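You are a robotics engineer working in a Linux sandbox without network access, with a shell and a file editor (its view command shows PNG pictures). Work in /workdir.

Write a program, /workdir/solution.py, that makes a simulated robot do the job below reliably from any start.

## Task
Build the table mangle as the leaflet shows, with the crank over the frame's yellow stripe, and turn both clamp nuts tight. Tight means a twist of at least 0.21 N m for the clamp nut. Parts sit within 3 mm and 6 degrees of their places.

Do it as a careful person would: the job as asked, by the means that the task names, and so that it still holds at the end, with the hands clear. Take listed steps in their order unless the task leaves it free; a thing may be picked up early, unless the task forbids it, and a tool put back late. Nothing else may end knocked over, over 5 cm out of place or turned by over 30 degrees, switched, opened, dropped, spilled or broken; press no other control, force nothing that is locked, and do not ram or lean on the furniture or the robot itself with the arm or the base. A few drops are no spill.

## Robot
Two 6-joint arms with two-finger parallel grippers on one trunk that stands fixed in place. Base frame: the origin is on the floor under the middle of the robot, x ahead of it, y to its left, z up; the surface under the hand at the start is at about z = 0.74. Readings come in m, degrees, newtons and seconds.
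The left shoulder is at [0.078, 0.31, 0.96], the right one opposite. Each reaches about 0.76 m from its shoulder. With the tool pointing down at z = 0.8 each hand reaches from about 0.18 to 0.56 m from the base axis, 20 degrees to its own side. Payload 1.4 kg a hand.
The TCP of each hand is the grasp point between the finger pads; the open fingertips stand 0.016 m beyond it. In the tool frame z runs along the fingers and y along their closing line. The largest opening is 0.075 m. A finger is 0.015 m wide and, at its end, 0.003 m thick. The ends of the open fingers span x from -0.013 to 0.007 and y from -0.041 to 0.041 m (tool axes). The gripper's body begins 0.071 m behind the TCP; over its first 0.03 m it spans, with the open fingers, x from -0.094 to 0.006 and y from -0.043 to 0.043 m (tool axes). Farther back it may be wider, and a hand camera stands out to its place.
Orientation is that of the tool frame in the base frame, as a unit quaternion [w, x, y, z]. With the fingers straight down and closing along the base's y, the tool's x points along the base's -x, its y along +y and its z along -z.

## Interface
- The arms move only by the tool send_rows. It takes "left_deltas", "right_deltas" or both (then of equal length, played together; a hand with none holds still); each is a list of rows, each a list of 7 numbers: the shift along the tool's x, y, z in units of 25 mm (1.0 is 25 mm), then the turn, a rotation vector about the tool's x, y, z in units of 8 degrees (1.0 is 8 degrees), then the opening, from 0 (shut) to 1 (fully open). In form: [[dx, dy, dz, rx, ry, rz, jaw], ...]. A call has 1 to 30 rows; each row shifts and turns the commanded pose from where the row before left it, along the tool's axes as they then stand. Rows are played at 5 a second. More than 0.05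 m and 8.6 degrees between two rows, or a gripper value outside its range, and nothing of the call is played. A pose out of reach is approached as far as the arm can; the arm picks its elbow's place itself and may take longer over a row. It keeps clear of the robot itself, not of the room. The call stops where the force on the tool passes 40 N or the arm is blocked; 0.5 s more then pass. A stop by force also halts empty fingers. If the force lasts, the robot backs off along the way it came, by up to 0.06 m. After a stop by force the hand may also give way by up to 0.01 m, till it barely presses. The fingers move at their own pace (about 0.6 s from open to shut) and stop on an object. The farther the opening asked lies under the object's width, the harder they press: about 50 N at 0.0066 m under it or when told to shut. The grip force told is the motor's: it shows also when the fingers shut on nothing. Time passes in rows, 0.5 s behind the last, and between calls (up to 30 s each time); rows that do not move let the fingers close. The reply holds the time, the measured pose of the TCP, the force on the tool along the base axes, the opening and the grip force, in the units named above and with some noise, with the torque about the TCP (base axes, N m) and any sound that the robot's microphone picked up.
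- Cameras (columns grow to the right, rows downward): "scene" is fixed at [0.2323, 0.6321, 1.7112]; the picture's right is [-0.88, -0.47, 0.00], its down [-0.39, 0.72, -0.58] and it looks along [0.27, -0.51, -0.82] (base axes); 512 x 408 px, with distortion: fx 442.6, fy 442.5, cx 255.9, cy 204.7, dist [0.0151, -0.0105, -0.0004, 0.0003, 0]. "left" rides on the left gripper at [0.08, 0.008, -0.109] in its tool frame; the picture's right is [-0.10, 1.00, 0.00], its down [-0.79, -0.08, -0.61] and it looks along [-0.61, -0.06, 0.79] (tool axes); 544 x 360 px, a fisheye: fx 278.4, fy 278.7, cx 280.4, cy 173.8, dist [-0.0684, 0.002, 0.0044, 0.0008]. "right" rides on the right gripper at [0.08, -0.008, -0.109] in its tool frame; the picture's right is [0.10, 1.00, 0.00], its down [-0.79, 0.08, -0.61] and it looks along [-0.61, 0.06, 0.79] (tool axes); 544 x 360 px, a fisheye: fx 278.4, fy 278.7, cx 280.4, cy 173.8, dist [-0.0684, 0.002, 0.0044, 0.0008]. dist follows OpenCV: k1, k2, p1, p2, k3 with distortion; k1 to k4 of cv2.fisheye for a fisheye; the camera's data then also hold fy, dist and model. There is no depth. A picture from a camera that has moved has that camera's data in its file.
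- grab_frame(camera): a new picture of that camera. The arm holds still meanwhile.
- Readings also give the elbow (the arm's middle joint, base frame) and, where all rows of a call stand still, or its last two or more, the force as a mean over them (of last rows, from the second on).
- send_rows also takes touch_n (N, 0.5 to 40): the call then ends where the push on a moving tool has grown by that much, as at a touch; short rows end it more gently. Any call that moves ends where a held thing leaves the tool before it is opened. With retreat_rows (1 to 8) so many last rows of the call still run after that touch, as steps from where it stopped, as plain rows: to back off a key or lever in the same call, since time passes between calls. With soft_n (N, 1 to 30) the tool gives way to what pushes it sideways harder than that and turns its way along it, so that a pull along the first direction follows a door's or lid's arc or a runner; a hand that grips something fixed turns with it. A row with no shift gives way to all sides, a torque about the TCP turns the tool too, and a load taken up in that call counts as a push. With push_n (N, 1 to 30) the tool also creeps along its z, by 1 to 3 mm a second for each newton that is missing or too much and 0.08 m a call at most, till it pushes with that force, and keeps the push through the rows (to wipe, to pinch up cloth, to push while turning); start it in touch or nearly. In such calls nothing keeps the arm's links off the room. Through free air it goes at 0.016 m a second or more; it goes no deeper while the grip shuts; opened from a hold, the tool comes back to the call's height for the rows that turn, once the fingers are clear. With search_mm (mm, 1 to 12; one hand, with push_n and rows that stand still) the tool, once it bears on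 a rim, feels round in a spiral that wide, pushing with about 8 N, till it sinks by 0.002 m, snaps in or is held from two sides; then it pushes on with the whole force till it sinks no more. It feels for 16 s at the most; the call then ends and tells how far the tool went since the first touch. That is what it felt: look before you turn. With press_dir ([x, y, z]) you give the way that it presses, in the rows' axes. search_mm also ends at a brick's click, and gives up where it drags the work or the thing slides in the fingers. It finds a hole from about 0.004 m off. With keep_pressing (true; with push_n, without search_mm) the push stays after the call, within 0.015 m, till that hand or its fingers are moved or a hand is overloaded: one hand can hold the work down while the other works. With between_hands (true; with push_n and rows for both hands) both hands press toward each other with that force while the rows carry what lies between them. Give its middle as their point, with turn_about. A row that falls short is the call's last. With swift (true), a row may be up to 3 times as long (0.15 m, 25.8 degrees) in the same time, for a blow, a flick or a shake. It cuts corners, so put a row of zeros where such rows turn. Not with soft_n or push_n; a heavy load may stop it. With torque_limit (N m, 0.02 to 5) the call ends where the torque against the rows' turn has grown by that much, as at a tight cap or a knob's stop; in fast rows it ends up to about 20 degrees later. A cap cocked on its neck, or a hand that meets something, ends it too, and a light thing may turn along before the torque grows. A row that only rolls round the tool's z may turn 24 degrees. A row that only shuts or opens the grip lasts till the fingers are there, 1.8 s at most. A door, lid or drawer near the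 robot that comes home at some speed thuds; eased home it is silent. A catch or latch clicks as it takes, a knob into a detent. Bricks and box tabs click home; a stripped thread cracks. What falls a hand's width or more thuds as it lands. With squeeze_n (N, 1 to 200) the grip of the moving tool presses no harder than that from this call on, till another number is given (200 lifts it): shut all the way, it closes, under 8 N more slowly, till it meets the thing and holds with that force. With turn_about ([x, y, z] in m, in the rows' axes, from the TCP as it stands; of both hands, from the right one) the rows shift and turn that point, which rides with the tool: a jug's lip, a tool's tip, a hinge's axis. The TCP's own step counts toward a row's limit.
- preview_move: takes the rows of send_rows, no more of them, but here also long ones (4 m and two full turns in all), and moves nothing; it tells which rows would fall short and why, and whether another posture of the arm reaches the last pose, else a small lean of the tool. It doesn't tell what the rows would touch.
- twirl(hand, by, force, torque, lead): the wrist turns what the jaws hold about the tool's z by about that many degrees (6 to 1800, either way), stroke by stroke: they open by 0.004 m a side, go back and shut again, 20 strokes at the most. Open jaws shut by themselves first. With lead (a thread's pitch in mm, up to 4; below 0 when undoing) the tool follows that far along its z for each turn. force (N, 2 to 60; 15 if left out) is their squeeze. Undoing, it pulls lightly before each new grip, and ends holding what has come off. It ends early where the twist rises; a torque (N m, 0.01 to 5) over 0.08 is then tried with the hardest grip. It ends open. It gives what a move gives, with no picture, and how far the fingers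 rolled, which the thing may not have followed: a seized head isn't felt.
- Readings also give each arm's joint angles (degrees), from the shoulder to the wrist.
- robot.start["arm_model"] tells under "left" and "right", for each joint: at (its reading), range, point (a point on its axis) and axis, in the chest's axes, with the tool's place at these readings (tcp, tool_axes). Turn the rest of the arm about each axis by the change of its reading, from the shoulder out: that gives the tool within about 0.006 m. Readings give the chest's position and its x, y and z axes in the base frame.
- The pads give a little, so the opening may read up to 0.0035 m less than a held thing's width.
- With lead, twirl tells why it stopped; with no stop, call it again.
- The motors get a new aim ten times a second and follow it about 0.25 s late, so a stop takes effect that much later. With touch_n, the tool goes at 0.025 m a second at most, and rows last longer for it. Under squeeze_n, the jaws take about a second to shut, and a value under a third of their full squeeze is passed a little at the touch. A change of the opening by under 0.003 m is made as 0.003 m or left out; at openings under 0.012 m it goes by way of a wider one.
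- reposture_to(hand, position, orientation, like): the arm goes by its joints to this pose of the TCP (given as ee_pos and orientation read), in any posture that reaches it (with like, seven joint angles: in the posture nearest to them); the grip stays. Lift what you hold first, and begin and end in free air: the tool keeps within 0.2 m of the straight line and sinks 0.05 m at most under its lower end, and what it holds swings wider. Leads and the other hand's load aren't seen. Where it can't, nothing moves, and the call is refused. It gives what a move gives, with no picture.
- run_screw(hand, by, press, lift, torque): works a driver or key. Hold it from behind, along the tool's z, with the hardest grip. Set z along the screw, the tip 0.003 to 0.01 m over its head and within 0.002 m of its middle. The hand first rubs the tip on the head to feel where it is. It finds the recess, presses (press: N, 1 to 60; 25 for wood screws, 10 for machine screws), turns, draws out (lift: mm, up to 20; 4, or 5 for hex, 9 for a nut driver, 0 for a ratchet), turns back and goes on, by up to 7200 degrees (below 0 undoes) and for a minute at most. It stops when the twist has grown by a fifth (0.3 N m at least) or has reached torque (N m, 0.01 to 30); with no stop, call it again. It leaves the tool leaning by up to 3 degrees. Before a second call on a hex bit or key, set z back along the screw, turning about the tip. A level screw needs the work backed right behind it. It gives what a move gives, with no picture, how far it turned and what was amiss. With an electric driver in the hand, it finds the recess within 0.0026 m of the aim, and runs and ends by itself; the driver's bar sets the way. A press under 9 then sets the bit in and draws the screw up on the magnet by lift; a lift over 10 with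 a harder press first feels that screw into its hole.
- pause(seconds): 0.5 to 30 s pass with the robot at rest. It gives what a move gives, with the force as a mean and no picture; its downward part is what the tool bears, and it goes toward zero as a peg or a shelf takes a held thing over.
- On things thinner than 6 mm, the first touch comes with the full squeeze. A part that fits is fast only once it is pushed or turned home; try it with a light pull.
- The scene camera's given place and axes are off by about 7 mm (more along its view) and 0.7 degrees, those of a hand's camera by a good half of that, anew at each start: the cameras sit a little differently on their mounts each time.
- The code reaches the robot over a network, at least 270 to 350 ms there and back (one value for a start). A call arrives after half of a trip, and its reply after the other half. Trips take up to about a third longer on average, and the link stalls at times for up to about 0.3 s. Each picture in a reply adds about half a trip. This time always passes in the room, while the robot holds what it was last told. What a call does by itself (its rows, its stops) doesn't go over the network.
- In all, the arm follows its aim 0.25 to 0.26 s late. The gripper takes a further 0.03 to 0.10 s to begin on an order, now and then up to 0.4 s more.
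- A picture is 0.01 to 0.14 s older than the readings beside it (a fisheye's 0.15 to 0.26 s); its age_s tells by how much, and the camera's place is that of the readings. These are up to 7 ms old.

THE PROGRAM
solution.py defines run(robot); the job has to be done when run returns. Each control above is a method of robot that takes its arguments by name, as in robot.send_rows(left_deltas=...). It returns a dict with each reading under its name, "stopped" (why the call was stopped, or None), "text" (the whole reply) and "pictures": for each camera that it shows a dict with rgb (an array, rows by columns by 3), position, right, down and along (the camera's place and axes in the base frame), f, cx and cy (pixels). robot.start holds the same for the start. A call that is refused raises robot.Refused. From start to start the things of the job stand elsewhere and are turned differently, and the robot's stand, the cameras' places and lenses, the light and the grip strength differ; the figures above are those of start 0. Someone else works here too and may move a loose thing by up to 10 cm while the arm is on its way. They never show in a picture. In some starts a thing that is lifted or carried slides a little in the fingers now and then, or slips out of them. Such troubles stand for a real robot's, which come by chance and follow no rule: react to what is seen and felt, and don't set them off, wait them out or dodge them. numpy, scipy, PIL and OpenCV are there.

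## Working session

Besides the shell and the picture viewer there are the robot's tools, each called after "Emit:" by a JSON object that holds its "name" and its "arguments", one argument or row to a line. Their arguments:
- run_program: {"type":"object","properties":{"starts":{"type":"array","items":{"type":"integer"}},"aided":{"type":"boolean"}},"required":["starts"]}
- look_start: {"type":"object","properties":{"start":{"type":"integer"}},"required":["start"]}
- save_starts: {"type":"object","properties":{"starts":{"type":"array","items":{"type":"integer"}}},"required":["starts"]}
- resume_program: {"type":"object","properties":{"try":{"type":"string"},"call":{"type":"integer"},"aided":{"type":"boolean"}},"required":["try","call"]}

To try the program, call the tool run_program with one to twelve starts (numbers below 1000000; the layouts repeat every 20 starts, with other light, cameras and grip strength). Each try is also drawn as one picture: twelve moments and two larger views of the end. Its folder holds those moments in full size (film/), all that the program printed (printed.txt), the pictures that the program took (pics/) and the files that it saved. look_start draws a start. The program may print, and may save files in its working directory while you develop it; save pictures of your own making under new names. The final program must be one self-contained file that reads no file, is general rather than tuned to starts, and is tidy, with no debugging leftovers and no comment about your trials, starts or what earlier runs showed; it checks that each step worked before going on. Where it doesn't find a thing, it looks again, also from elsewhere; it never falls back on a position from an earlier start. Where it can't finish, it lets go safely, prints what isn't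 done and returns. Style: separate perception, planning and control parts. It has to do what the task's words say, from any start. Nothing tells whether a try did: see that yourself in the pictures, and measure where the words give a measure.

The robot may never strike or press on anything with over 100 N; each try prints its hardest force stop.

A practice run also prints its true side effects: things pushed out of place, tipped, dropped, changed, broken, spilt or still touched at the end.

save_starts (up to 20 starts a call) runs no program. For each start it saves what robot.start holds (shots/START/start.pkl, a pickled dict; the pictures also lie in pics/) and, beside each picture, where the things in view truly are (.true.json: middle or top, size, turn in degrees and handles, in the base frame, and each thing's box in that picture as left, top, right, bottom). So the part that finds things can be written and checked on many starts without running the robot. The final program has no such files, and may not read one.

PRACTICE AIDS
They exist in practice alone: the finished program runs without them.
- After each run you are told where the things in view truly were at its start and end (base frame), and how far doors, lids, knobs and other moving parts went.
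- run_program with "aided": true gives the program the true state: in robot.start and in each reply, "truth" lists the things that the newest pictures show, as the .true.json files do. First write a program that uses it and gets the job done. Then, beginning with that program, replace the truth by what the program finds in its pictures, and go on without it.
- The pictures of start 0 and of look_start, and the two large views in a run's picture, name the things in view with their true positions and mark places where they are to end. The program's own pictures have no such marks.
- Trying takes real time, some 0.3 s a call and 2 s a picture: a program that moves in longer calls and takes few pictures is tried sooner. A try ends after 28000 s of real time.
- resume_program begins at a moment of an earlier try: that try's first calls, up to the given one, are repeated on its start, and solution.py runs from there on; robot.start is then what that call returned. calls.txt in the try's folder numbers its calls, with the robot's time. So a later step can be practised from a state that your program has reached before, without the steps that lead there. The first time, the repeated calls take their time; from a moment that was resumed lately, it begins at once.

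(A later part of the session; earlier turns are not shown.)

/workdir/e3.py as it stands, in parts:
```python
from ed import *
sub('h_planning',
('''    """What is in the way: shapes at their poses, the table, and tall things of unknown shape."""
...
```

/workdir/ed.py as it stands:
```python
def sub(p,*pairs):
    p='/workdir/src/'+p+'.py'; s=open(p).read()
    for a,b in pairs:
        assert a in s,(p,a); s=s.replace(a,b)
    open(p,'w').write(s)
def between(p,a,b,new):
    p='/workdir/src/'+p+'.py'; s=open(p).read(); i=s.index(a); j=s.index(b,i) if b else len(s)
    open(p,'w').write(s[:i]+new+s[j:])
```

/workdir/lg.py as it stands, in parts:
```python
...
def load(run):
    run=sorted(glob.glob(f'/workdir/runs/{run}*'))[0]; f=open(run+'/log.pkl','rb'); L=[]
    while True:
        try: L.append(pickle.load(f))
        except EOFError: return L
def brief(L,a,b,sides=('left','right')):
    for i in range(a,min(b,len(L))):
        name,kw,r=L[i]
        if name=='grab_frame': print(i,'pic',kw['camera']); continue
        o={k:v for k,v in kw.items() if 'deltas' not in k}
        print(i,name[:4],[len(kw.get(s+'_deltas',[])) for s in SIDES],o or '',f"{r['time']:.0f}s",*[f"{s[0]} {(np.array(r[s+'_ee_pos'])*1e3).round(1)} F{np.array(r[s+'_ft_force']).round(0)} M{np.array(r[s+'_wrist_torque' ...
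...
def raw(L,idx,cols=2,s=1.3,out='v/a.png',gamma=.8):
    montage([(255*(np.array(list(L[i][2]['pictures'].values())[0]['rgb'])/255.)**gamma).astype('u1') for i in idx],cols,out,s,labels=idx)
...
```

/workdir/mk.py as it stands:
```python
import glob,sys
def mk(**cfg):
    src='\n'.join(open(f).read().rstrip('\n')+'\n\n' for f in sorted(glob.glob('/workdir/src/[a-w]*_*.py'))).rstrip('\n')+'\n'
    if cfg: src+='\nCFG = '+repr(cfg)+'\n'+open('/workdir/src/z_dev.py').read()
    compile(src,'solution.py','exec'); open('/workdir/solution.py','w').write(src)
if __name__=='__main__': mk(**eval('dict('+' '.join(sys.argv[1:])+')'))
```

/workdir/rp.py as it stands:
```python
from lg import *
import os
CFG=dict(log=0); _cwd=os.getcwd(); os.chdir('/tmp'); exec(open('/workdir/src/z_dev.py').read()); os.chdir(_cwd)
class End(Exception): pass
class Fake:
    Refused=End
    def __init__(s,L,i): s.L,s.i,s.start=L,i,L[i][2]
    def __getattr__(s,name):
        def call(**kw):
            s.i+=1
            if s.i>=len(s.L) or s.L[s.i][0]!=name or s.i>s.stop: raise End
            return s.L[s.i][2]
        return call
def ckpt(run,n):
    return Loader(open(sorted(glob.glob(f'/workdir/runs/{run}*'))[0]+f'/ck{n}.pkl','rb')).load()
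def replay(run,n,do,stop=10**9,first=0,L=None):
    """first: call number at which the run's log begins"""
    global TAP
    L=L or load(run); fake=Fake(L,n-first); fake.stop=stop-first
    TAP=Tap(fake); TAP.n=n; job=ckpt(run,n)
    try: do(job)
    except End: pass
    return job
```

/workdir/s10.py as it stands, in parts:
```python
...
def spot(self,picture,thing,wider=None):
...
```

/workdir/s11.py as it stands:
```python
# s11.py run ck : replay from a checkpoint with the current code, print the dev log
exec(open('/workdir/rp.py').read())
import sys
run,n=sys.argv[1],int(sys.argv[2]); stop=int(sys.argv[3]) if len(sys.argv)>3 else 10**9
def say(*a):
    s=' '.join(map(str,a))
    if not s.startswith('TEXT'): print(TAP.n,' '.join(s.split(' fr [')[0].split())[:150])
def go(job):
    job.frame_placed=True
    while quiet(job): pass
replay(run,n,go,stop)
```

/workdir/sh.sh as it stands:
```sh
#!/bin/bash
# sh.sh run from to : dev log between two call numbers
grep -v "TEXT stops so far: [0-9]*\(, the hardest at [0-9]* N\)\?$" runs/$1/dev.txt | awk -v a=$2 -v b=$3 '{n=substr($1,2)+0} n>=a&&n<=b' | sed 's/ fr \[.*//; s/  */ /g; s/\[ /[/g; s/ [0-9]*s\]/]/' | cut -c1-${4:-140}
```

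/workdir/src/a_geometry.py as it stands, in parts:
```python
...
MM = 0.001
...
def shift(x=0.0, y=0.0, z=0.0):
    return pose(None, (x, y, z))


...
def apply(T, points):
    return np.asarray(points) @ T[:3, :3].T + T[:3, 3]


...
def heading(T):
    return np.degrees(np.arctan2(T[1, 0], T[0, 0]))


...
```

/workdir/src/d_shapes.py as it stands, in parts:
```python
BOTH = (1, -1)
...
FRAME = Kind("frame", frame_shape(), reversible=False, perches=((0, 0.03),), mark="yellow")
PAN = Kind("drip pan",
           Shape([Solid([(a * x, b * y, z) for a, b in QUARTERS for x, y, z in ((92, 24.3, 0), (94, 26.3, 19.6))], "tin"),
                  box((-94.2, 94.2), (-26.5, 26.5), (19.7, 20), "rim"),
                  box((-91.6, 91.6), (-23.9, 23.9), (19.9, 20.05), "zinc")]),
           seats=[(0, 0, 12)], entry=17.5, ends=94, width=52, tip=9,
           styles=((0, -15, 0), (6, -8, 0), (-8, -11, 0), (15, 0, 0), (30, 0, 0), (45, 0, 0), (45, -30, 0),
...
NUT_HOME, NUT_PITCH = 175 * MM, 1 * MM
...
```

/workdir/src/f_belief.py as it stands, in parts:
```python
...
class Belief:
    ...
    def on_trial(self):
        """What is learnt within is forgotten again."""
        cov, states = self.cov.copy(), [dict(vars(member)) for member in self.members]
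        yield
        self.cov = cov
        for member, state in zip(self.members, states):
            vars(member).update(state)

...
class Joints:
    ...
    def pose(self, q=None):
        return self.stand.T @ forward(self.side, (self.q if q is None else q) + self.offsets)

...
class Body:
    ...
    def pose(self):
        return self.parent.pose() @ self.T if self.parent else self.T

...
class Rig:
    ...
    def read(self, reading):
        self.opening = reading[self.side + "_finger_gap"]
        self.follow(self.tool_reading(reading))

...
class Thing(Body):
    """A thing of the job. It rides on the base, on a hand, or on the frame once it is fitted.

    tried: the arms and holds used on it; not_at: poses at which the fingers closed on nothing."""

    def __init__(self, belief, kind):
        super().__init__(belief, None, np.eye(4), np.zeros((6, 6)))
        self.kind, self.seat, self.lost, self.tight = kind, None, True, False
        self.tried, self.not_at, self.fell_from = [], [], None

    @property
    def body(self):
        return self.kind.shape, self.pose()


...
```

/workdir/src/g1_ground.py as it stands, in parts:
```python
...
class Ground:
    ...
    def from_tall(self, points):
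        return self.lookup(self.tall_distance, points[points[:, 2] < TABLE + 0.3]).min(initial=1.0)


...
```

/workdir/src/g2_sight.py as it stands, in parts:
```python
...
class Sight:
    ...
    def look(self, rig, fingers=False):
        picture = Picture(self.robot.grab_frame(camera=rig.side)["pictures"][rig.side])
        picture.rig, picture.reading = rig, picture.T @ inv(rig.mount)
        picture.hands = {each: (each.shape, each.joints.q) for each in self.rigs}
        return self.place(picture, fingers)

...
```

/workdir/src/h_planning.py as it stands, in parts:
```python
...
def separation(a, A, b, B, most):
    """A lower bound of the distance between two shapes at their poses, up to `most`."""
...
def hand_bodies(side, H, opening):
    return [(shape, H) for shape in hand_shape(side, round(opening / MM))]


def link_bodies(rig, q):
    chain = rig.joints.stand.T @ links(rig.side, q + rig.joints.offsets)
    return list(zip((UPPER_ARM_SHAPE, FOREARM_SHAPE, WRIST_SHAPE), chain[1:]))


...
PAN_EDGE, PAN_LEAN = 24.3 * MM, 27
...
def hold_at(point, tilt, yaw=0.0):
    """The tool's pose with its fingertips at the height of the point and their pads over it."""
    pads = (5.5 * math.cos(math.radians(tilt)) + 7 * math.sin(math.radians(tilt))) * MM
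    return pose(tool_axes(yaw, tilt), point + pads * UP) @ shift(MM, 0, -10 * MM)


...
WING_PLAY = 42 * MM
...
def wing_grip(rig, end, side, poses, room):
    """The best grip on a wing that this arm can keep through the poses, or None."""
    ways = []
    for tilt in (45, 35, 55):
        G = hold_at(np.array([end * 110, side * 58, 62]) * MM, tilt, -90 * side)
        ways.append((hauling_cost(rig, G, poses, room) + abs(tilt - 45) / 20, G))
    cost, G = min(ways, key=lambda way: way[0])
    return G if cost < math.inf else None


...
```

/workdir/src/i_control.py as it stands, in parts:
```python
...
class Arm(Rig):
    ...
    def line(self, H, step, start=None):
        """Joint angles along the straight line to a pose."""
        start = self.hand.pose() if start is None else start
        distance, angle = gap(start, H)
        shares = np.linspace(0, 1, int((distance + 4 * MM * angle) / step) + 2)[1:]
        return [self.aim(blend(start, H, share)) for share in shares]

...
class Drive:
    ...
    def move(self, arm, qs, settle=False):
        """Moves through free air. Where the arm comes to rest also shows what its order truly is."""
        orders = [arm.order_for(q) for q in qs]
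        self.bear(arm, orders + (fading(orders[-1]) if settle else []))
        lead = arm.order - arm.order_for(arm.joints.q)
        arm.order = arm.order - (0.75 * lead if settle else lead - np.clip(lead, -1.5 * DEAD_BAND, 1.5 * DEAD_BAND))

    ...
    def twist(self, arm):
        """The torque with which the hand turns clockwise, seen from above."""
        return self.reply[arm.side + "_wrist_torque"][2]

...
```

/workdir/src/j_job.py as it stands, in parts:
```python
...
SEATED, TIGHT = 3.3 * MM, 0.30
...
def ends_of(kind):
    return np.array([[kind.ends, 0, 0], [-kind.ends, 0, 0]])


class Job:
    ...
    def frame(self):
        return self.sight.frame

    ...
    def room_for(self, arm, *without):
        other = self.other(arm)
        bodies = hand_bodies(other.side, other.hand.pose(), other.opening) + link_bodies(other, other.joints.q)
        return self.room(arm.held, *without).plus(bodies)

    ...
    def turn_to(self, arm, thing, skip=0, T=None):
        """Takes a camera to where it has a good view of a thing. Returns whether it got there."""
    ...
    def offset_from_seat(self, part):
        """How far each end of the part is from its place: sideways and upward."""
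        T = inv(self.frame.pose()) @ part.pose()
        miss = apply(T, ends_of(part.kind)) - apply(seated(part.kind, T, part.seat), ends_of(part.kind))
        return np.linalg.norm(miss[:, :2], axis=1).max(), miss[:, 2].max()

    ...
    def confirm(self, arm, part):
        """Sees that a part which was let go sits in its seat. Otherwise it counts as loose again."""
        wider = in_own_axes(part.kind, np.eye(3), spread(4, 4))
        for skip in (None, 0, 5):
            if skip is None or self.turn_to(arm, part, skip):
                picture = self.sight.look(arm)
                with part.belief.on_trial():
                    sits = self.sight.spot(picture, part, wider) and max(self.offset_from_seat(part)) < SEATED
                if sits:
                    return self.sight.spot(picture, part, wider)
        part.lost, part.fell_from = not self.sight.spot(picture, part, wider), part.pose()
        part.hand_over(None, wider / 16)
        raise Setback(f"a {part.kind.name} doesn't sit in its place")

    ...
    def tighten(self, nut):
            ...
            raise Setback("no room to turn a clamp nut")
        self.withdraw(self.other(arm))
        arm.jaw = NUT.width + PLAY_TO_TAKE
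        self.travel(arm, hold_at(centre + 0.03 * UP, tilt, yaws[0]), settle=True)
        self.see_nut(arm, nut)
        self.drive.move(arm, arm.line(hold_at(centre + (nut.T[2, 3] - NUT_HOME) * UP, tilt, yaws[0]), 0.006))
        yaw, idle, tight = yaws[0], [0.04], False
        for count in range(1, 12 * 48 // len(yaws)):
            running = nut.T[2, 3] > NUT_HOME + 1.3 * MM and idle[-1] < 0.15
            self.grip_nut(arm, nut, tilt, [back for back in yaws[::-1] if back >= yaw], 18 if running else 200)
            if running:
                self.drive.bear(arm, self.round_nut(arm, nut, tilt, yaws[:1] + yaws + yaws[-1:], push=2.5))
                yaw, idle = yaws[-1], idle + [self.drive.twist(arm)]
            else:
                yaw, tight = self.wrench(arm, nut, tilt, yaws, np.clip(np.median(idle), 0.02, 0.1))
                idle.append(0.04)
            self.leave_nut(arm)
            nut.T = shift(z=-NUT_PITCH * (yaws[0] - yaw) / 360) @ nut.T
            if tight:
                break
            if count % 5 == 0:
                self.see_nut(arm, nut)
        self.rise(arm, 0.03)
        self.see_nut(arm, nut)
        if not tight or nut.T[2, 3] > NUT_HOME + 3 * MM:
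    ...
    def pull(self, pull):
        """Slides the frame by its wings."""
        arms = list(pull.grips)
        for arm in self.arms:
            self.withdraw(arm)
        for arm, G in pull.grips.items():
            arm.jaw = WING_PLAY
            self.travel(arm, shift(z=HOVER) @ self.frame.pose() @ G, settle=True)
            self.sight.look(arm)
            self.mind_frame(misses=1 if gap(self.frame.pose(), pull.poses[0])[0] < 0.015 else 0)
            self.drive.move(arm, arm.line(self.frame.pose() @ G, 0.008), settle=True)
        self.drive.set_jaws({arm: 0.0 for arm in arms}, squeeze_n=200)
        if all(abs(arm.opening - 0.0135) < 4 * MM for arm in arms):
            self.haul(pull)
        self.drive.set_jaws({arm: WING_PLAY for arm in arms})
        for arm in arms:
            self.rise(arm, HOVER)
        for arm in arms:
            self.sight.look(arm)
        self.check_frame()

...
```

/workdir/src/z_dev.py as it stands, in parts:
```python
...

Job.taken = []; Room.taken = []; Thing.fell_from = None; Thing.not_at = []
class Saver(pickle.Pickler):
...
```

```bash
cd /workdir; cat > t10.py <<'E'
exec(open('rp.py').read())
L=load('039_start35'); brief(L,121,132)
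print([(t['name'],t['centre'],t['yaw']) for t in L[126][2].get('truth',[])+L[130][2].get('truth',[]) if 'frame' in t['name']])
TAP=None; job=ckpt('039_start35',123); print(job.frame.pose()[:3,3],heading(job.frame.pose()))
job=ckpt('039_start35',127); a=job.arms[0]; print(a.joints.q, a.hand.pose()[:3,3]*1e3, a.hand.pose()[:3,2]*100)
room=job.room_for(a)
for n,m in zip(('hand','cam','upper','fore','wrist'),hand_bodies(a.side,a.hand.pose(),a.opening)+link_bodies(a,a.joints.q)):
    print(n,[(t.kind.name,round(separation(*m,*t.body,.03)*1e3)) for t in job.sight.things if separation(*m,*t.body,.03)<.03], 'tall',job.sight.ground.from_tall(apply(m[1],m[0].corners)))
E
python t10.py; ./sh.sh 039_start38 155 175 130 | grep -v "turn_to\|align\|jaws\|let_go"; ./sh.sh 039_start36 505 530 150 | grep -v twist
```

```text
121 send [0, 20]  366s r [ 308.5 -432.5 1057.8] F[-1.  0. -1.] M[-0. -0. -0.] g42.0 
122 send [10, 0]  369s l [ 322.3  160.4 1028.2] F[-1. -0. -1.] M[-0.  0.  0.] g42.0 
123 pic left
124 send [11, 0]  374s l [ 312.   433.6 1055.8] F[ 0.  0. -0.] M[0.1 0.1 0. ] g42.0 
125 send [30, 0]  381s l [344.4 208.8 863.8] F[-0. -0.  0.] M[-0.1  0.  -0. ] g42.0 
126 pic left
127 send [21, 0]  384s l [347.1 207.3 825.1] F[-1. -0. -1.] M[-0. -0.  0.] g42.0 stopped in row 8 (left hand): the force on the tool passed its limit at 40 N (the readings are from after the stop); the commanded pose is now the measured one
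128 send [19, 0]  390s l [ 309.8  431.9 1056.7] F[-1. -1. -1.] M[ 0. -0.  0.] g42.0 
129 send [30, 0]  398s l [345.8 209.6 866.1] F[-1. -0.  0.] M[0. 0. 0.] g42.0 
130 pic left
131 send [22, 0]  404s l [351.9 206.5 825.5] F[-2. -0.  2.] M[-0.  -0.3  0. ] g42.0 
[('mangle frame', [0.429, 0.111, 0.836], 100.0), ('mangle frame', [0.429, 0.111, 0.836], 100.0)]
[0.4 0.1 0.7] 99.93137815686713
[-25.3   2.9 144.1   4.   21.1  31.1] [346.8 209.  822.7] [ 56.   10.  -82.2]
hand [('frame', 5)] tall 0.31317443
cam [] tall 0.40957367
upper [] tall 0.5825
fore [] tall 0.4182132
wrist [] tall 0.32764342
[155] lean [4.7 -1.8 31.1] [(array([1., 0., 33.]), 0, 29)]
[157] lean [0.9 -7.1 30.7] [(array([-0.9, -3. , 34. ]), -1, 30)]
[158] lean [0.6 -7.8 30.6] [(array([-0.9, -3. , 34. ]), 0, 30)]
[162] spot l drip pan True sc 0.57 n 593 su 3.5 mo [-0.6 4.2 1.9 -0.5 0.3 -0.1] / sc 0.70 n 507 su 1.9 mo [-0.5 4.6 2.5 6.1 0.1 -0
[162] offset [4.8 2.9] ends [-0.5 4. 2.5] [-0.5 4.8 2.9]
[164] spot l drip pan True sc 0.47 n 449 su 2.8 / sc 0.57 n 545 su 1.8 mo [-0.4 4.1 2.4 5.9 0.3 -0. ] err [0.2 -1.2 -0.5]
[164] offset [4. 3.1] ends [-0.4 3.9 2.1] [-0.4 3.9 3.1]
[166] spot l drip pan True sc 0.32 n 246 su 2.3 / sc 0.54 n 265 su 4.6 mo [4.3 5.1 8.5 -14.8 -1.8 -4.7] err [-1.8 -0.6 -1.1]
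[166] offset [2.8 2.3] ends [-0.9 2.6 2.3] [-0.8 -0.9 1.4]
[166] spot l drip pan True sc 0.32 n 246 su 2.3 / sc 0.54 n 265 su 4.6 mo [4.3 5.1 8.5 -14.8 -1.8 -4.7] err [-1.8 -0.6 -1.1]
[166] DONE drip pan (array([-1.1, 3. , 25. ]), -1, 6)
[166] ===== fit_part crank roller
[166] offset [386. -55.8] ends [-317. 220.3 -55.8] [-91.9 0.3 -56.2]
[166] ===== carry crank roller left (20, 0, 0) cost 3.7
[166] take crank roller left (20, 0, 0) cost 3.7
[169] spot l frame True sc 0.53 n 178 su 0.6 / sc 0.53 n 178 su 0.3 err [0.3 -0.6 -0. ]
[169] spot l crank roller True sc 0.70 n 260 su 1.7 
[173] spot l frame True sc 0.36 n 195 su 2.1 / sc 0.33 n 196 su 1.7 err [0.2 -0.6 -0. ]
[173] spot l crank roller True sc 0.51 n 204 su 0.6 / sc 0.48 n 205 su 0.1 
[173] set_down left left (20, 0, 0) cost 3.7
[509] jaws right 29.2 F 14.4
[514] jaws right 28.5 F 14.1
[515] STOPPED stopped in row 25 (right hand): the held thing left the tool; the commanded pose is now the measured one
[515] TEXT stopped in row 25 (right hand): the held thing left the tool; the commanded pose is now the measured one
[515] SETBACK the right arm was stopped: stopped in row 25 (right hand): the held thing left the tool; the commanded pose is now the measured one
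[517] jaws right 16.1 F 0.0
[517] ===== tighten clamp nut
[520] spot r frame True sc 0.38 n 210 su 0.6 / sc 0.38 n 212 su 0.4 err [2.2 0.3 -0.1]
[520] spot r clamp nut True sc 0.45 n 134 su 0.6 err [1.6 -0.2 1.3]
[520] nut [110.3 22.1 176.7] [(0.929, 68.0), (0.923, -36.0)]
[523] jaws right 28.3 F 14.9
[524] STOPPED stopped in row 21 (right hand): the held thing left the tool; the commanded pose is now the measured one
[524] TEXT stopped in row 21 (right hand): the held thing left the tool; the commanded pose is now the measured one
[524] SETBACK the right arm was stopped: stopped in row 21 (right hand): the held thing left the tool; the commanded pose is now the measured one
[526] jaws right 16.1 F 0.1
[526] ===== tighten clamp nut
[529] spot r frame True sc 0.38 n 161 su 1.2 / sc 0.40 n 174 su 0.4 err [2.2 0.3 -0.1]
[529] spot r clamp nut True sc 0.41 n 138 su 0.5 err [1.6 -0.4 1.6]
[529] nut [110.5 22.1 177. ] [(0.929, 68.0), (0.923, -37.0)]
```

```bash
cd /workdir; cat > e4.py <<'E'
from ed import *
sub('j_job',
('''    return np.array([[kind.ends, 0, 0], [-kind.ends, 0, 0]])
''','''    """The points of a part by which its place is judged."""
    sides = (PAN_EDGE, -PAN_EDGE) if kind is PAN else (0,)
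    return np.array([(end * kind.ends, side, 0) for end in BOTH for side in sides])
'''),
('''        for skip in (None, 0, 5):
            if skip is None or self.turn_to(arm, part, skip):
                picture = self.sight.look(arm)
                with part.belief.on_trial():
                    sits = self.sight.spot(picture, part, wider) and max(self.offset_from_seat(part)) < SEATED
                if sits:
                    return self.sight.spot(picture, part, wider)
''','''        against = 0
        for skip in (None, 0, 5):
            if skip is None or self.turn_to(arm, part, skip):
                picture = self.sight.look(arm)
                with part.belief.on_trial():
                    score, offset = self.sight.spot(picture, part, wider) or 0, max(self.offset_from_seat(part))
                if offset < SEATED and score > 0.9 * against:
                    return self.sight.spot(picture, part, wider)
                against = max(against, score * (offset > SEATED + 0.5 * MM))
'''),
('''            running = nut.T[2, 3] > NUT_HOME + 1.3 * MM and idle[-1] < 0.15
''','''            running, nut.stiff = nut.T[2, 3] > NUT_HOME + 1.3 * MM and not nut.stiff, True
'''),
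('''                yaw, idle = yaws[-1], idle + [self.drive.twist(arm)]
''','''                yaw, idle = yaws[-1], idle + [self.drive.twist(arm)]
                nut.stiff = idle[-1] > 0.15
'''),
('''                idle.append(0.04)
''','''                nut.stiff = False
'''),
('self.drive.move(arm, arm.line(self.frame.pose() @ G, 0.008), settle=True)','self.drive.move(arm, arm.line(self.frame.pose() @ G, 0.005), settle=True)'))
sub('f_belief',
('''    tried: the arms and holds used on it; not_at: poses at which the fingers closed on nothing."""
''','''    tried: the arms and holds used on it; not_at: poses at which the fingers closed on nothing;
    stiff: a nut that a light grip doesn't turn."""
'''),
('self.kind, self.seat, self.lost, self.tight = kind, None, True, False','self.kind, self.seat, self.lost, self.stiff, self.tight = kind, None, True, False, False'))
sub('z_dev',("Job.taken = [];","Thing.stiff = False; Job.taken = [];"))
E
python e4.py; python mk.py "do='print(job.build())'" >/dev/null; cat > t10.py <<'E'
exec(open('rp.py').read())
for tilt in (35,45,55):
  for y,z in ((58,62),(60,62),(62,64),(60,66)):
    G=hold_at(np.array([110,y,z])*MM,tilt,-90)
    print(tilt,y,z,[[round(1e3*separation(*b,FRAME.shape,np.eye(4),.02),1) for b in hand_bodies('left',shift(z=h)@G,WING_PLAY)][0] for h in (0,.01,.02,.03,.045)],end=' | ')
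  print()
E
python t10.py
```

```text
35 58 62 [np.float64(5.3), np.float64(6.9), np.float64(14.4), np.float64(14.5), np.float64(15.3)] | 35 60 62 [np.float64(6.9), np.float64(8.8), np.float64(14.4), np.float64(14.5), np.float64(16.8)] | 35 62 64 [np.float64(8.7), np.float64(10.7), np.float64(14.4), np.float64(14.5), np.float64(17.2)] | 35 60 66 [np.float64(6.7), np.float64(9.9), np.float64(14.5), np.float64(14.5), np.float64(16.8)] | 
45 58 62 [np.float64(13.0), np.float64(13.0), np.float64(14.4), np.float64(14.5), np.float64(19.0)] | 45 60 62 [np.float64(13.2), np.float64(13.0), np.float64(14.4), np.float64(14.5), np.float64(17.7)] | 45 62 64 [np.float64(13.0), np.float64(13.1), np.float64(14.4), np.float64(14.5), np.float64(19.1)] | 45 60 66 [np.float64(13.0), np.float64(13.1), np.float64(14.5), np.float64(14.5), np.float64(19.1)] | 
55 58 62 [np.float64(13.1), np.float64(13.0), np.float64(13.0), np.float64(14.5), np.float64(18.5)] | 55 60 62 [np.float64(13.1), np.float64(13.1), np.float64(13.7), np.float64(14.5), np.float64(19.0)] | 55 62 64 [np.float64(13.1), np.float64(13.2), np.float64(14.4), np.float64(14.5), np.float64(19.0)] | 55 60 66 [np.float64(13.2), np.float64(13.0), np.float64(14.4), np.float64(14.5), np.float64(19.0)] | 
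```

```bash
cd /workdir; cat > e5.py <<'E'
from ed import *
sub('h_planning',('''    for tilt in (45, 35, 55):
        G = hold_at(np.array([end * 110, side * 58, 62]) * MM, tilt, -90 * side)
''','''    for tilt, y, z in ((45, 58, 62), (35, 62, 64), (55, 58, 62)):
        G = hold_at(np.array([end * 110, side * y, z]) * MM, tilt, -90 * side)
'''))
E
python e5.py; python mk.py "do='print(job.build())'"; cp -r src bak/src_040; python s11.py 039_start39 $(ls runs/039_start39/ck*.pkl | sed 's/.*ck//; s/.pkl//' | sort -n | tail -1) 2>&1 | head -8; python s11.py 039_start35 491 2>&1 | head; df -h /workdir | tail -1
```

```text
355 ===== fit_part feed board
355 offset [530.6 -68.7] ends [467.2 251.5 -68.7] [340. 52.1 -68.8]
355 take feed board right (10, 0, 0) cost 5.6
356 SETBACK a move was refused:
356 ===== fit_part feed board
356 offset [530.6 -68.7] ends [467.2 251.5 -68.7] [340. 52.1 -68.8]
356 take feed board right (20, 0, 0) cost 5.9
356 SETBACK a move was refused:
491 ===== fit_part feed board
491 offset [523.7 -83.1] ends [-482.6 203.3 -83.1] [-466.3 120.3 -83.2]
491 ===== carry feed board right (20, 0, 0) cost 5.3
491 take feed board right (20, 0, 0) cost 5.3
/dev/vda        252G  7.9G   74G  10% /
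```

Emit:
{"name": "run_program", "arguments": {
  "starts": [55,59,63,68,58,52,41,53],
  "aided": true
}}

```text
start 55: the program ran to its end; ended at 641 s after 208 calls; force stops 0; side effects: none; picture: runs/040_start55/film.png
truly, at the start (base frame, m): mangle frame middle [0.51, 0.115, 0.836], turned -175.0 degrees; crank roller middle [0.482, 0.358, 0.759], turned 2.0 degrees; pressure roller middle [0.447, 0.446, 0.766], turned 2.0 degrees; drip pan middle [0.473, 0.574, 0.75], turned 22.0 degrees; mangle top bar middle [0.591, -0.146, 0.768], turned 161.0 degrees; bearing block middle [0.309, 0.21, 0.753], turned 139.0 degrees; feed board middle [0.479, -0.262, 0.758], turned -22.0 degrees; rubber spring middle [0.28, 0.096, 0.748], turned -1.0 degrees; bearing block middle [0.35, -0.067, 0.753], turned 27.0 degrees; feed board middle [0.507, -0.193, 0.758], turned -22.0 degrees; rubber spring middle [0.574, 0.257, 0.748], turned 52.0 degrees; clamp nut middle [0.333, 0.102, 0.747], turned -170.0 degrees; clamp nut middle [0.318, 0.008, 0.747], turned -138.0 degrees; roller rest middle [0.448, 0.411, 0.754], turned -88.0 degrees; ribbed board middle [0.511, -0.184, 0.747], turned -112.0 degrees
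truly, at the end (base frame, m): mangle frame middle [0.471, 0.193, 0.836], turned 146.0 degrees; crank roller middle [0.482, 0.358, 0.759], turned 2.0 degrees; pressure roller middle [0.447, 0.446, 0.766], turned 2.0 degrees; drip pan middle [0.473, 0.574, 0.75], turned 22.0 degrees; mangle top bar middle [0.591, -0.146, 0.768], turned 161.0 degrees; bearing block middle [0.297, 0.547, 0.754], turned 136.0 degrees; feed board middle [0.479, -0.262, 0.758], turned -22.0 degrees; rubber spring middle [0.28, 0.096, 0.748], turned -1.0 degrees; bearing block middle [0.35, -0.067, 0.753], turned 27.0 degrees; feed board middle [0.507, -0.193, 0.758], turned -22.0 degrees; rubber spring middle [0.574, 0.257, 0.748], turned 52.0 degrees; clamp nut middle [0.276, -0.022, 0.747], turned 161.0 degrees; clamp nut middle [0.318, 0.008, 0.747], turned -138.0 degrees; roller rest middle [0.448, 0.411, 0.754], turned -88.0 degrees; ribbed board middle [0.511, -0.184, 0.747], turned -112.0 degrees
[34 101s] SETBACK a bearing block isn't where it was
[95 267s] STOPPED stopped in row 24 (right hand): the arm was blocked; the commanded pose is now the measure
[109 312s] STOPPED stopped in row 24 (right hand): the arm was blocked; the commanded pose is now the measure
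[125 363s] SETBACK a move was refused: row 22 steps farther than a row can; nothing moved
[139 414s] SETBACK a move was refused: row 23 steps farther than a row can; nothing moved
[153 466s] SETBACK a move was refused: row 22 steps farther than a row can; nothing moved
[168 518s] SETBACK a move was refused: row 22 steps farther than a row can; nothing moved
[182 570s] SETBACK a move was refused: row 22 steps farther than a row can; nothing moved
[196 622s] SETBACK a move was refused: row 23 steps farther than a row can; nothing moved
a move was refused: row 23 steps farther than a row can; nothing moved
[202 641s] NOTE fitted 0 tight 0
[202 641s] end, cpu 70

start 59: the program ran to its end; ended at 1903 s after 670 calls; force stops 0; side effects: none; picture: runs/040_start59/film.png
truly, at the start (base frame, m): mangle frame middle [0.567, -0.079, 0.836], turned -92.0 degrees; crank roller middle [0.526, 0.13, 0.759], turned 2.0 degrees; pressure roller middle [0.49, 0.217, 0.766], turned 2.0 degrees; drip pan middle [0.452, 0.364, 0.75], turned -143.0 degrees; mangle top bar middle [0.477, -0.365, 0.768], turned 23.0 degrees; bearing block middle [0.359, -0.218, 0.753], turned -44.0 degrees; feed board middle [0.54, -0.512, 0.758], turned 23.0 degrees; rubber spring middle [0.682, -0.175, 0.748], turned -116.0 degrees; bearing block middle [0.328, 0.075, 0.753], turned -40.0 degrees; feed board middle [0.51, -0.443, 0.758], turned 23.0 degrees; rubber spring middle [0.437, -0.1, 0.748], turned -23.0 degrees; clamp nut middle [0.357, -0.055, 0.747], turned 33.0 degrees; clamp nut middle [0.419, -0.038, 0.747], turned 44.0 degrees; roller rest middle [0.491, 0.182, 0.754], turned -88.0 degrees; ribbed board middle [0.506, -0.434, 0.747], turned -67.0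 degrees
truly, at the end (base frame, m): mangle frame middle [0.434, -0.05, 0.836], turned -91.0 degrees; crank roller middle [0.416, -0.081, 0.81], turned -91.0 degrees; pressure roller middle [0.433, -0.049, 0.86], turned -91.0 degrees; drip pan middle [0.433, -0.05, 0.762], turned 89.0 degrees; mangle top bar middle [0.433, -0.05, 0.922], turned 89.0 degrees; bearing block middle [0.432, -0.16, 0.885], turned -91.0 degrees; feed board middle [0.491, -0.05, 0.826], turned 89.0 degrees; rubber spring middle [0.431, -0.16, 0.898], turned -132.0 degrees; bearing block middle [0.435, 0.061, 0.885], turned 89.0 degrees; feed board middle [0.377, -0.049, 0.826], turned 89.0 degrees; clamp nut middle [0.454, -0.16, 0.923], turned -8.0 degrees; clamp nut middle [0.414, 0.061, 0.923], turned 51.0 degrees; ribbed board middle [0.506, -0.434, 0.747], turned -67.0 degrees; roller rest middle [0.491, 0.182, 0.754], turned -88.0 degrees
[43 129s] SETBACK a bearing block isn't where it was
None
[670 1903s] NOTE fitted 12 tight 2
[670 1903s] end, cpu 113

start 63: the program ran to its end; ended at 1968 s after 691 calls; force stops 0; side effects: none; picture: runs/040_start63/film.png
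truly, at the start (base frame, m): mangle frame middle [0.59, 0.053, 0.836], turned -95.0 degrees; crank roller middle [0.557, 0.258, 0.759], turned 2.0 degrees; pressure roller middle [0.661, 0.553, 0.76], turned 158.0 degrees; drip pan middle [0.621, 0.432, 0.75], turned -176.0 degrees; mangle top bar middle [0.561, -0.22, 0.767], turned 19.0 degrees; bearing block middle [0.398, 0.164, 0.753], turned 170.0 degrees; feed board middle [0.519, -0.397, 0.758], turned 13.0 degrees; rubber spring middle [0.672, -0.119, 0.748], turned 46.0 degrees; bearing block middle [0.381, 0.0, 0.753], turned -79.0 degrees; feed board middle [0.501, -0.324, 0.758], turned 13.0 degrees; rubber spring middle [0.449, -0.021, 0.748], turned -18.0 degrees; clamp nut middle [0.455, -0.102, 0.747], turned -3.0 degrees; clamp nut middle [0.454, 0.172, 0.747], turned 29.0 degrees; ribbed board middle [0.499, -0.314, 0.747], turned -77.0 degrees; roller rest middle [0.523, 0.311, 0.754], turned -88.0 degrees
truly, at the end (base frame, m): mangle frame middle [0.436, 0.017, 0.836], turned -90.0 degrees; crank roller middle [0.418, -0.014, 0.81], turned -90.0 degrees; pressure roller middle [0.436, 0.018, 0.86], turned 90.0 degrees; drip pan middle [0.435, 0.018, 0.762], turned 90.0 degrees; mangle top bar middle [0.437, 0.017, 0.922], turned 90.0 degrees; bearing block middle [0.435, -0.093, 0.886], turned -90.0 degrees; feed board middle [0.492, 0.017, 0.826], turned 90.0 degrees; rubber spring middle [0.434, -0.093, 0.899], turned 33.0 degrees; bearing block middle [0.436, 0.128, 0.886], turned -90.0 degrees; feed board middle [0.379, 0.018, 0.826], turned 90.0 degrees; rubber spring middle [0.436, 0.128, 0.899], turned 11.0 degrees; clamp nut middle [0.457, -0.093, 0.923], turned -19.0 degrees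; clamp nut middle [0.414, 0.128, 0.923], turned 2.0 degrees; ribbed board middle [0.499, -0.314, 0.747], turned -77.0 degrees; roller rest middle [0.523, 0.311, 0.754], turned -88.0 degrees
[260 744s] STOPPED stopped in row 9 (left hand): the held thing left the tool; the commanded pose is now the 
[260 744s] SETBACK the left arm was stopped: stopped in row 9 (left hand): the held thing left the tool; the 
None
[691 1968s] NOTE fitted 12 tight 2
[691 1968s] end, cpu 88

start 68: the program ran to its end; ended at 2106 s after 689 calls; force stops 0; side effects: none; picture: runs/040_start68/film.png
truly, at the start (base frame, m): mangle frame middle [0.483, 0.002, 0.836], turned 115.0 degrees; crank roller middle [0.458, 0.224, 0.759], turned 1.0 degrees; pressure roller middle [0.424, 0.312, 0.766], turned 1.0 degrees; drip pan middle [0.535, 0.436, 0.75], turned 170.0 degrees; mangle top bar middle [0.488, -0.232, 0.768], turned 169.0 degrees; bearing block middle [0.244, 0.152, 0.753], turned 108.0 degrees; feed board middle [0.384, -0.394, 0.758], turned -16.0 degrees; rubber spring middle [0.251, -0.195, 0.748], turned -61.0 degrees; bearing block middle [0.293, 0.083, 0.753], turned -65.0 degrees; feed board middle [0.405, -0.322, 0.758], turned -16.0 degrees; rubber spring middle [0.324, -0.031, 0.748], turned 103.0 degrees; clamp nut middle [0.23, -0.305, 0.747], turned -11.0 degrees; clamp nut middle [0.318, -0.081, 0.747], turned 156.0 degrees; ribbed board middle [0.408, -0.312, 0.747], turned -106.0 degrees; roller rest middle [0.425, 0.277, 0.754], turned -89.0 degrees
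truly, at the end (base frame, m): mangle frame middle [0.423, 0.005, 0.836], turned 92.0 degrees; crank roller middle [0.436, 0.039, 0.806], turned 92.0 degrees; pressure roller middle [0.424, 0.005, 0.86], turned -88.0 degrees; drip pan middle [0.423, 0.005, 0.762], turned 92.0 degrees; mangle top bar middle [0.423, 0.005, 0.922], turned -88.0 degrees; bearing block middle [0.42, 0.115, 0.885], turned 92.0 degrees; feed board middle [0.48, 0.007, 0.826], turned 92.0 degrees; rubber spring middle [0.427, -0.106, 0.898], turned -119.0 degrees; bearing block middle [0.427, -0.106, 0.885], turned -88.0 degrees; feed board middle [0.367, 0.004, 0.826], turned 92.0 degrees; rubber spring middle [0.421, 0.116, 0.898], turned 140.0 degrees; clamp nut middle [0.449, -0.104, 0.923], turned 16.0 degrees; clamp nut middle [0.398, 0.114, 0.923], turned 141.0 degrees; ribbed board middle [0.408, -0.312, 0.747], turned -106.0 degrees; roller rest middle [0.425, 0.277, 0.754], turned -89.0 degrees
[102 309s] SETBACK the fingers didn't get round a drip pan
[188 574s] SETBACK a pose is out of reach
[225 698s] SETBACK a crank roller has shifted in the fingers
None
[689 2106s] NOTE fitted 12 tight 2
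[689 2106s] end, cpu 86

start 58: the program ran to its end; ended at 2073 s after 700 calls; force stops 0; side effects: none; picture: runs/040_start58/film.png
truly, at the start (base frame, m): mangle frame middle [0.63, -0.041, 0.836], turned -72.0 degrees; crank roller middle [0.621, 0.178, 0.759], turned 0.0 degrees; pressure roller middle [0.588, 0.267, 0.766], turned 0.0 degrees; drip pan middle [0.56, 0.437, 0.75], turned -3.0 degrees; mangle top bar middle [0.604, -0.301, 0.767], turned -169.0 degrees; bearing block middle [0.44, 0.02, 0.753], turned 74.0 degrees; feed board middle [0.544, -0.469, 0.758], turned 10.0 degrees; rubber spring middle [0.478, -0.144, 0.748], turned -130.0 degrees; bearing block middle [0.482, -0.066, 0.753], turned 177.0 degrees; feed board middle [0.531, -0.395, 0.758], turned 10.0 degrees; rubber spring middle [0.562, -0.222, 0.748], turned -94.0 degrees; clamp nut middle [0.432, 0.132, 0.747], turned 27.0 degrees; clamp nut middle [0.411, -0.209, 0.747], turned 81.0 degrees; ribbed board middle [0.529, -0.385, 0.747], turned -80.0 degrees; roller rest middle [0.588, 0.232, 0.754], turned -90.0 degrees
truly, at the end (base frame, m): mangle frame middle [0.476, -0.006, 0.836], turned -91.0 degrees; crank roller middle [0.457, -0.038, 0.815], turned -91.0 degrees; pressure roller middle [0.476, -0.006, 0.86], turned -91.0 degrees; drip pan middle [0.476, -0.006, 0.762], turned -91.0 degrees; mangle top bar middle [0.476, -0.007, 0.922], turned -91.0 degrees; bearing block middle [0.474, -0.116, 0.885], turned 89.0 degrees; feed board middle [0.533, -0.007, 0.826], turned 89.0 degrees; bearing block middle [0.477, 0.104, 0.885], turned -91.0 degrees; feed board middle [0.42, -0.006, 0.826], turned 89.0 degrees; rubber spring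 middle [0.474, -0.116, 0.898], turned -96.0 degrees; clamp nut middle [0.456, 0.104, 0.923], turned 15.0 degrees; clamp nut middle [0.497, -0.117, 0.923], turned 23.0 degrees; ribbed board middle [0.529, -0.385, 0.747], turned -80.0 degrees
[100 288s] SETBACK a bearing block isn't where it was
[260 761s] SETBACK a pressure roller has shifted in the fingers
[265 780s] SETBACK something lies where a pressure roller was to be set down
[591 1748s] STOPPED stopped in row 5 (right hand): the held thing left the tool; the commanded pose is now the
None
[700 2073s] NOTE fitted 12 tight 2
[700 2073s] end, cpu 112

start 52: the program ran to its end; ended at 569 s after 214 calls; force stops 0; side effects: none; picture: runs/040_start52/film.png
truly, at the start (base frame, m): mangle frame middle [0.501, -0.086, 0.836], turned -94.0 degrees; crank roller middle [0.469, 0.122, 0.759], turned 0.0 degrees; pressure roller middle [0.436, 0.211, 0.766], turned 0.0 degrees; drip pan middle [0.394, 0.391, 0.75], turned 69.0 degrees; mangle top bar middle [0.523, -0.39, 0.768], turned -15.0 degrees; bearing block middle [0.277, -0.126, 0.753], turned 63.0 degrees; feed board middle [0.481, -0.544, 0.758], turned -15.0 degrees; rubber spring middle [0.37, -0.259, 0.748], turned -156.0 degrees; bearing block middle [0.375, -0.14, 0.753], turned -24.0 degrees; feed board middle [0.5, -0.472, 0.758], turned -15.0 degrees; rubber spring middle [0.334, -0.008, 0.748], turned -96.0 degrees; clamp nut middle [0.575, -0.288, 0.747], turned -72.0 degrees; clamp nut middle [0.371, -0.062, 0.747], turned -168.0 degrees; roller rest middle [0.436, 0.176, 0.754], turned -90.0 degrees; ribbed board middle [0.503, -0.462, 0.747], turned -105.0 degrees
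truly, at the end (base frame, m): mangle frame middle [0.501, -0.086, 0.836], turned -94.0 degrees; crank roller middle [0.469, 0.122, 0.759], turned 0.0 degrees; pressure roller middle [0.436, 0.211, 0.766], turned 0.0 degrees; drip pan middle [0.394, 0.391, 0.75], turned 69.0 degrees; mangle top bar middle [0.523, -0.39, 0.768], turned -15.0 degrees; bearing block middle [0.301, -0.074, 0.754], turned 180.0 degrees; feed board middle [0.481, -0.544, 0.758], turned -15.0 degrees; rubber spring middle [0.37, -0.259, 0.748], turned -156.0 degrees; bearing block middle [0.376, -0.574, 0.753], turned 91.0 degrees; feed board middle [0.5, -0.472, 0.758], turned -15.0 degrees; rubber spring middle [0.273, -0.028, 0.748], turned -111.0 degrees; clamp nut middle [0.575, -0.288, 0.747], turned -72.0 degrees; clamp nut middle [0.273, 0.025, 0.747], turned -123.0 degrees; ribbed board middle [0.503, -0.462, 0.747], turned -105.0 degrees; roller rest middle [0.436, 0.176, 0.754], turned -90.0 degrees
[77 222s] STOPPED stopped in row 22 (right hand): the held thing left the tool; the commanded pose is now th
[77 222s] SETBACK the right arm was stopped: stopped in row 22 (right hand): the held thing left the tool; t
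[101 274s] NOTE beari 0.00/0.22,0.16 LOST
[101 274s] SETBACK not found: bearing block
[121 320s] NOTE beari 0.00/0.18,0.15 LOST
[121 320s] SETBACK not found: bearing block
[143 375s] NOTE beari 0.00/0.17,0.15 LOST
[143 375s] SETBACK not found: bearing block
[167 440s] NOTE beari 0.00/0.16,0.15 LOST
[167 440s] SETBACK not found: bearing block
[185 483s] NOTE beari 0.00/0.16,0.15 LOST
[185 483s] SETBACK not found: bearing block
[207 538s] NOTE beari 0.00/0.35,0.34?? LOST
[213 557s] NOTE beari 0.00/0.19,0.15 LOST
[213 557s] SETBACK not found: bearing block
not found: bearing block
[214 568s] NOTE fitted 0 tight 0
[214 568s] end, cpu 117

start 41: the program ran to its end; ended at 1900 s after 636 calls; force stops 0; side effects: none; picture: runs/040_start41/film.png
truly, at the start (base frame, m): mangle frame middle [0.637, 0.041, 0.836], turned -75.0 degrees; crank roller middle [0.568, 0.268, 0.759], turned 3.0 degrees; pressure roller middle [0.531, 0.355, 0.766], turned 3.0 degrees; drip pan middle [0.643, 0.475, 0.75], turned 170.0 degrees; mangle top bar middle [0.483, -0.225, 0.768], turned 24.0 degrees; bearing block middle [0.484, 0.035, 0.753], turned 69.0 degrees; feed board middle [0.547, -0.372, 0.758], turned 24.0 degrees; rubber spring middle [0.491, 0.114, 0.748], turned 0.0 degrees; bearing block middle [0.42, -0.079, 0.753], turned 124.0 degrees; feed board middle [0.517, -0.303, 0.758], turned 24.0 degrees; rubber spring middle [0.384, -0.011, 0.748], turned -128.0 degrees; clamp nut middle [0.441, 0.094, 0.747], turned -164.0 degrees; clamp nut middle [0.432, 0.148, 0.747], turned -84.0 degrees; ribbed board middle [0.513, -0.294, 0.747], turned -66.0 degrees; roller rest middle [0.533, 0.32, 0.754], turned -87.0 degrees
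truly, at the end (base frame, m): mangle frame middle [0.424, 0.041, 0.836], turned -90.0 degrees; crank roller middle [0.405, 0.01, 0.815], turned -90.0 degrees; pressure roller middle [0.425, 0.042, 0.86], turned -90.0 degrees; drip pan middle [0.424, 0.042, 0.762], turned 90.0 degrees; mangle top bar middle [0.425, 0.042, 0.922], turned 90.0 degrees; bearing block middle [0.425, 0.152, 0.885], turned 90.0 degrees; feed board middle [0.48, 0.042, 0.826], turned 90.0 degrees; rubber spring middle [0.424, -0.069, 0.898], turned -44.0 degrees; bearing block middle [0.424, -0.069, 0.885], turned 90.0 degrees; feed board middle [0.368, 0.041, 0.826], turned 90.0 degrees; rubber spring middle [0.425, 0.151, 0.898], turned -83.0 degrees; clamp nut middle [0.403, 0.152, 0.923], turned -158.0 degrees; clamp nut middle [0.446, -0.069, 0.923], turned -95.0 degrees; ribbed board middle [0.513, -0.294, 0.747], turned -66.0 degrees; roller rest middle [0.533, 0.319, 0.754], turned -87.0 degrees
[26 53s] NOTE drip 1.23/0.54 7,0 BAD
[63 189s] SETBACK the fingers didn't close on a clamp nut
None
[636 1899s] NOTE fitted 12 tight 2
[636 1899s] end, cpu 81

start 53: the program ran to its end; ended at 1048 s after 373 calls; force stops 0; side effects: none; picture: runs/040_start53/film.png
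truly, at the start (base frame, m): mangle frame middle [0.558, 0.07, 0.836], turned -89.0 degrees; crank roller middle [0.48, 0.282, 0.759], turned 2.0 degrees; pressure roller middle [0.444, 0.369, 0.766], turned 2.0 degrees; drip pan middle [0.49, 0.579, 0.75], turned 167.0 degrees; mangle top bar middle [0.615, -0.232, 0.768], turned 4.0 degrees; bearing block middle [0.344, -0.022, 0.753], turned -163.0 degrees; feed board middle [0.544, -0.387, 0.758], turned -1.0 degrees; rubber spring middle [0.445, -0.125, 0.748], turned -148.0 degrees; bearing block middle [0.52, 0.446, 0.753], turned 150.0 degrees; feed board middle [0.546, -0.312, 0.758], turned -1.0 degrees; rubber spring middle [0.519, -0.124, 0.748], turned -144.0 degrees; clamp nut middle [0.43, 0.184, 0.747], turned 54.0 degrees; clamp nut middle [0.439, 0.007, 0.747], turned 109.0 degrees; roller rest middle [0.446, 0.334, 0.754], turned -88.0 degrees; ribbed board middle [0.547, -0.302, 0.747], turned -91.0 degrees
truly, at the end (base frame, m): mangle frame middle [0.424, 0.031, 0.836], turned -89.0 degrees; crank roller middle [0.406, -0.001, 0.814], turned -89.0 degrees; pressure roller middle [0.425, 0.032, 0.86], turned -89.0 degrees; drip pan middle [0.425, 0.032, 0.762], turned 91.0 degrees; mangle top bar middle [0.615, -0.232, 0.768], turned 4.0 degrees; bearing block middle [0.426, -0.079, 0.886], turned 91.0 degrees; feed board middle [0.481, 0.033, 0.826], turned 91.0 degrees; rubber spring middle [0.422, 0.142, 0.899], turned -110.0 degrees; bearing block middle [0.422, 0.142, 0.886], turned 91.0 degrees; feed board middle [0.368, 0.03, 0.826], turned 91.0 degrees; rubber spring middle [0.425, -0.079, 0.899], turned -142.0 degrees; clamp nut middle [0.429, 0.223, 0.747], turned 68.0 degrees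; roller rest middle [0.446, 0.334, 0.754], turned -88.0 degrees; ribbed board middle [0.547, -0.302, 0.747], turned -91.0 degrees
[48 136s] SETBACK a clamp nut isn't where it was
[373 1047s] SETBACK a feed board doesn't sit in its place
build:2558 if not self.next_step():
next_step:2548 self.fit_part(loose[0])
fit_part:2510 route = next(filter(None, (plan_route(self.arms, source, [seat]) for source in self.source
<genexpr>:2510 route = next(filter(None, (plan_route(self.arms, source, [seat]) for source in self.source
sources:2499 for without, needs in (((), (0, 1.5)), (self.parts(*SUPPORTS), (-3, 0)))[beside_frame:]: TypeError('slice indices must be integers or None or have an __index__ method')
[373 1047s] end, cpu 72
```

```bash
cd /workdir; ./sh.sh 040_start52 66 102 150 | grep -v "spot . frame"; cat > t10.py <<'E'
exec(open('rp.py').read())
L=load('040_start52')
for i in (72,73,74,75,76,77,80,90,95,100):
    print(i,L[i][0][:4],[(t['centre'],t['yaw'],t.get('tilt'),t['size']) for t in L[i][2].get('truth',[]) if t['name']=='bearing block'])
print([i for i in range(78,102) if L[i][0]=='grab_frame'])
idx=[i for i in range(78,102) if L[i][0]=='grab_frame'][-2:]
raw(L,idx,2,1.6)
E
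python t10.py; ./sh.sh 040_start63 250 275 150 | grep -v "spot . frame"
```

```text
[66] lower [1. -0.4 -0.7]
[66] let_go right
[68] jaws right 34.0 F 0.0
[70] spot r clamp nut True sc 0.52 n 144 su 0.9 / sc 0.52 n 144 su 0.5 err [3.1 1.1 0.6]
[70] ===== carry bearing block right (15, 0, 0) cost 0.4
[70] take bearing block right (15, 0, 0) cost 0.4
[72] spot r bearing block True sc 0.66 n 102 su 0.8 err [0. 0.2 0.6]
[74] jaws right 24.9 F 27.0
[76] spot r bearing block True sc 0.51 n 97 su 1.0 / sc 0.48 n 100 su 0.8 err [0.9 1.4 0.5]
[76] set_down right right (15, 0, 0) cost 0.4
[77] STOPPED stopped in row 22 (right hand): the held thing left the tool; the commanded pose is now the measured one
[77] TEXT stopped in row 22 (right hand): the held thing left the tool; the commanded pose is now the measured one
[77] SETBACK the right arm was stopped: stopped in row 22 (right hand): the held thing left the tool; the commanded pose is now the measured one
[79] jaws right 16.0 F 0.1
[79] survey
[93] close_ups bearing block
[93] turn_to right bearing block
[95] turn_to right bearing block
[97] stock beari 0.48/0.22,0.16? 1,-1
[97] close_ups bearing block
[97] turn_to right bearing block
[99] turn_to right bearing block
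[101] stock beari 0.00/0.22,0.16 LOST
[101] NOTE beari 0.00/0.22,0.16 LOST
[101] SETBACK not found: bearing block
[101] survey
72 grab [([0.301, -0.074, 0.754], 180.0, 0, [0.026, 0.034, 0.027]), ([0.375, -0.14, 0.753], -24.0, 0, [0.026, 0.034, 0.027])]
73 send [([0.301, -0.074, 0.754], 180.0, 0, [0.026, 0.034, 0.027]), ([0.375, -0.14, 0.753], -24.0, 0, [0.026, 0.034, 0.027])]
74 send [([0.301, -0.074, 0.754], 180.0, 0, [0.026, 0.034, 0.027]), ([0.374, -0.14, 0.754], -24.0, 0, [0.026, 0.034, 0.027])]
75 send [([0.301, -0.074, 0.754], 180.0, 0, [0.026, 0.034, 0.027]), ([0.371, -0.142, 0.792], -24.0, 1, [0.026, 0.034, 0.027])]
76 grab [([0.301, -0.074, 0.754], 180.0, 0, [0.026, 0.034, 0.027]), ([0.371, -0.142, 0.792], -24.0, 1, [0.026, 0.034, 0.027])]
77 send [([0.301, -0.074, 0.754], 180.0, 0, [0.026, 0.034, 0.027]), ([0.377, -0.573, 0.754], 114.0, 88, [0.026, 0.034, 0.027])]
80 send [([0.301, -0.074, 0.754], 180.0, 0, [0.026, 0.034, 0.027]), ([0.376, -0.574, 0.753], 91.0, 90, [0.026, 0.034, 0.027])]
90 grab [([0.301, -0.074, 0.754], 180.0, 0, [0.026, 0.034, 0.027]), ([0.376, -0.574, 0.753], 91.0, 90, [0.026, 0.034, 0.027])]
95 grab [([0.301, -0.074, 0.754], 180.0, 0, [0.026, 0.034, 0.027]), ([0.376, -0.574, 0.753], 91.0, 90, [0.026, 0.034, 0.027])]
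100 send [([0.301, -0.074, 0.754], 180.0, 0, [0.026, 0.034, 0.027]), ([0.376, -0.574, 0.753], 91.0, 90, [0.026, 0.034, 0.027])]
[82, 84, 86, 88, 90, 93, 95, 97, 99, 101]
[250] jaws left 30.7 F 0.1
[252] spot l bearing block True sc 0.62 n 101 su 1.6 err [2.6 1.4 0.7]
[252] offset [1.5 1.7] ends [0.1 1.4 0.7] [0.4 1.4 1.7]
[252] spot l bearing block True sc 0.62 n 101 su 1.6 err [2.6 1.4 0.7]
[252] DONE bearing block (array([110., -1., 146.]), 0, 1)
[252] ===== fit_part bearing block
[252] offset [282.8 -131.8] ends [-260.3 -35. -131.9] [-281.6 -26.1 -131.8]
[252] take bearing block left (15, 0, 0) cost 1.3
[255] spot l bearing block True sc 0.61 n 111 su 0.9 err [-1.5 0.8 -0.4]
[257] jaws left 24.7 F 28.5
[259] spot l bearing block True sc 0.30 n 97 su 1.3 / sc 0.31 n 97 su 0.4 err [-1.6 -0.5 0.5]
[259] insert left left (15, 0, 0) cost 1.3
[260] STOPPED stopped in row 9 (left hand): the held thing left the tool; the commanded pose is now the measured one
[260] TEXT heard: thud | stopped in row 9 (left hand): the held thing left the tool; the commanded pose is now the measured one
[260] SETBACK the left arm was stopped: stopped in row 9 (left hand): the held thing left the tool; the commanded pose is now the measured one
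[262] jaws left 16.1 F 0.0
[262] survey
```

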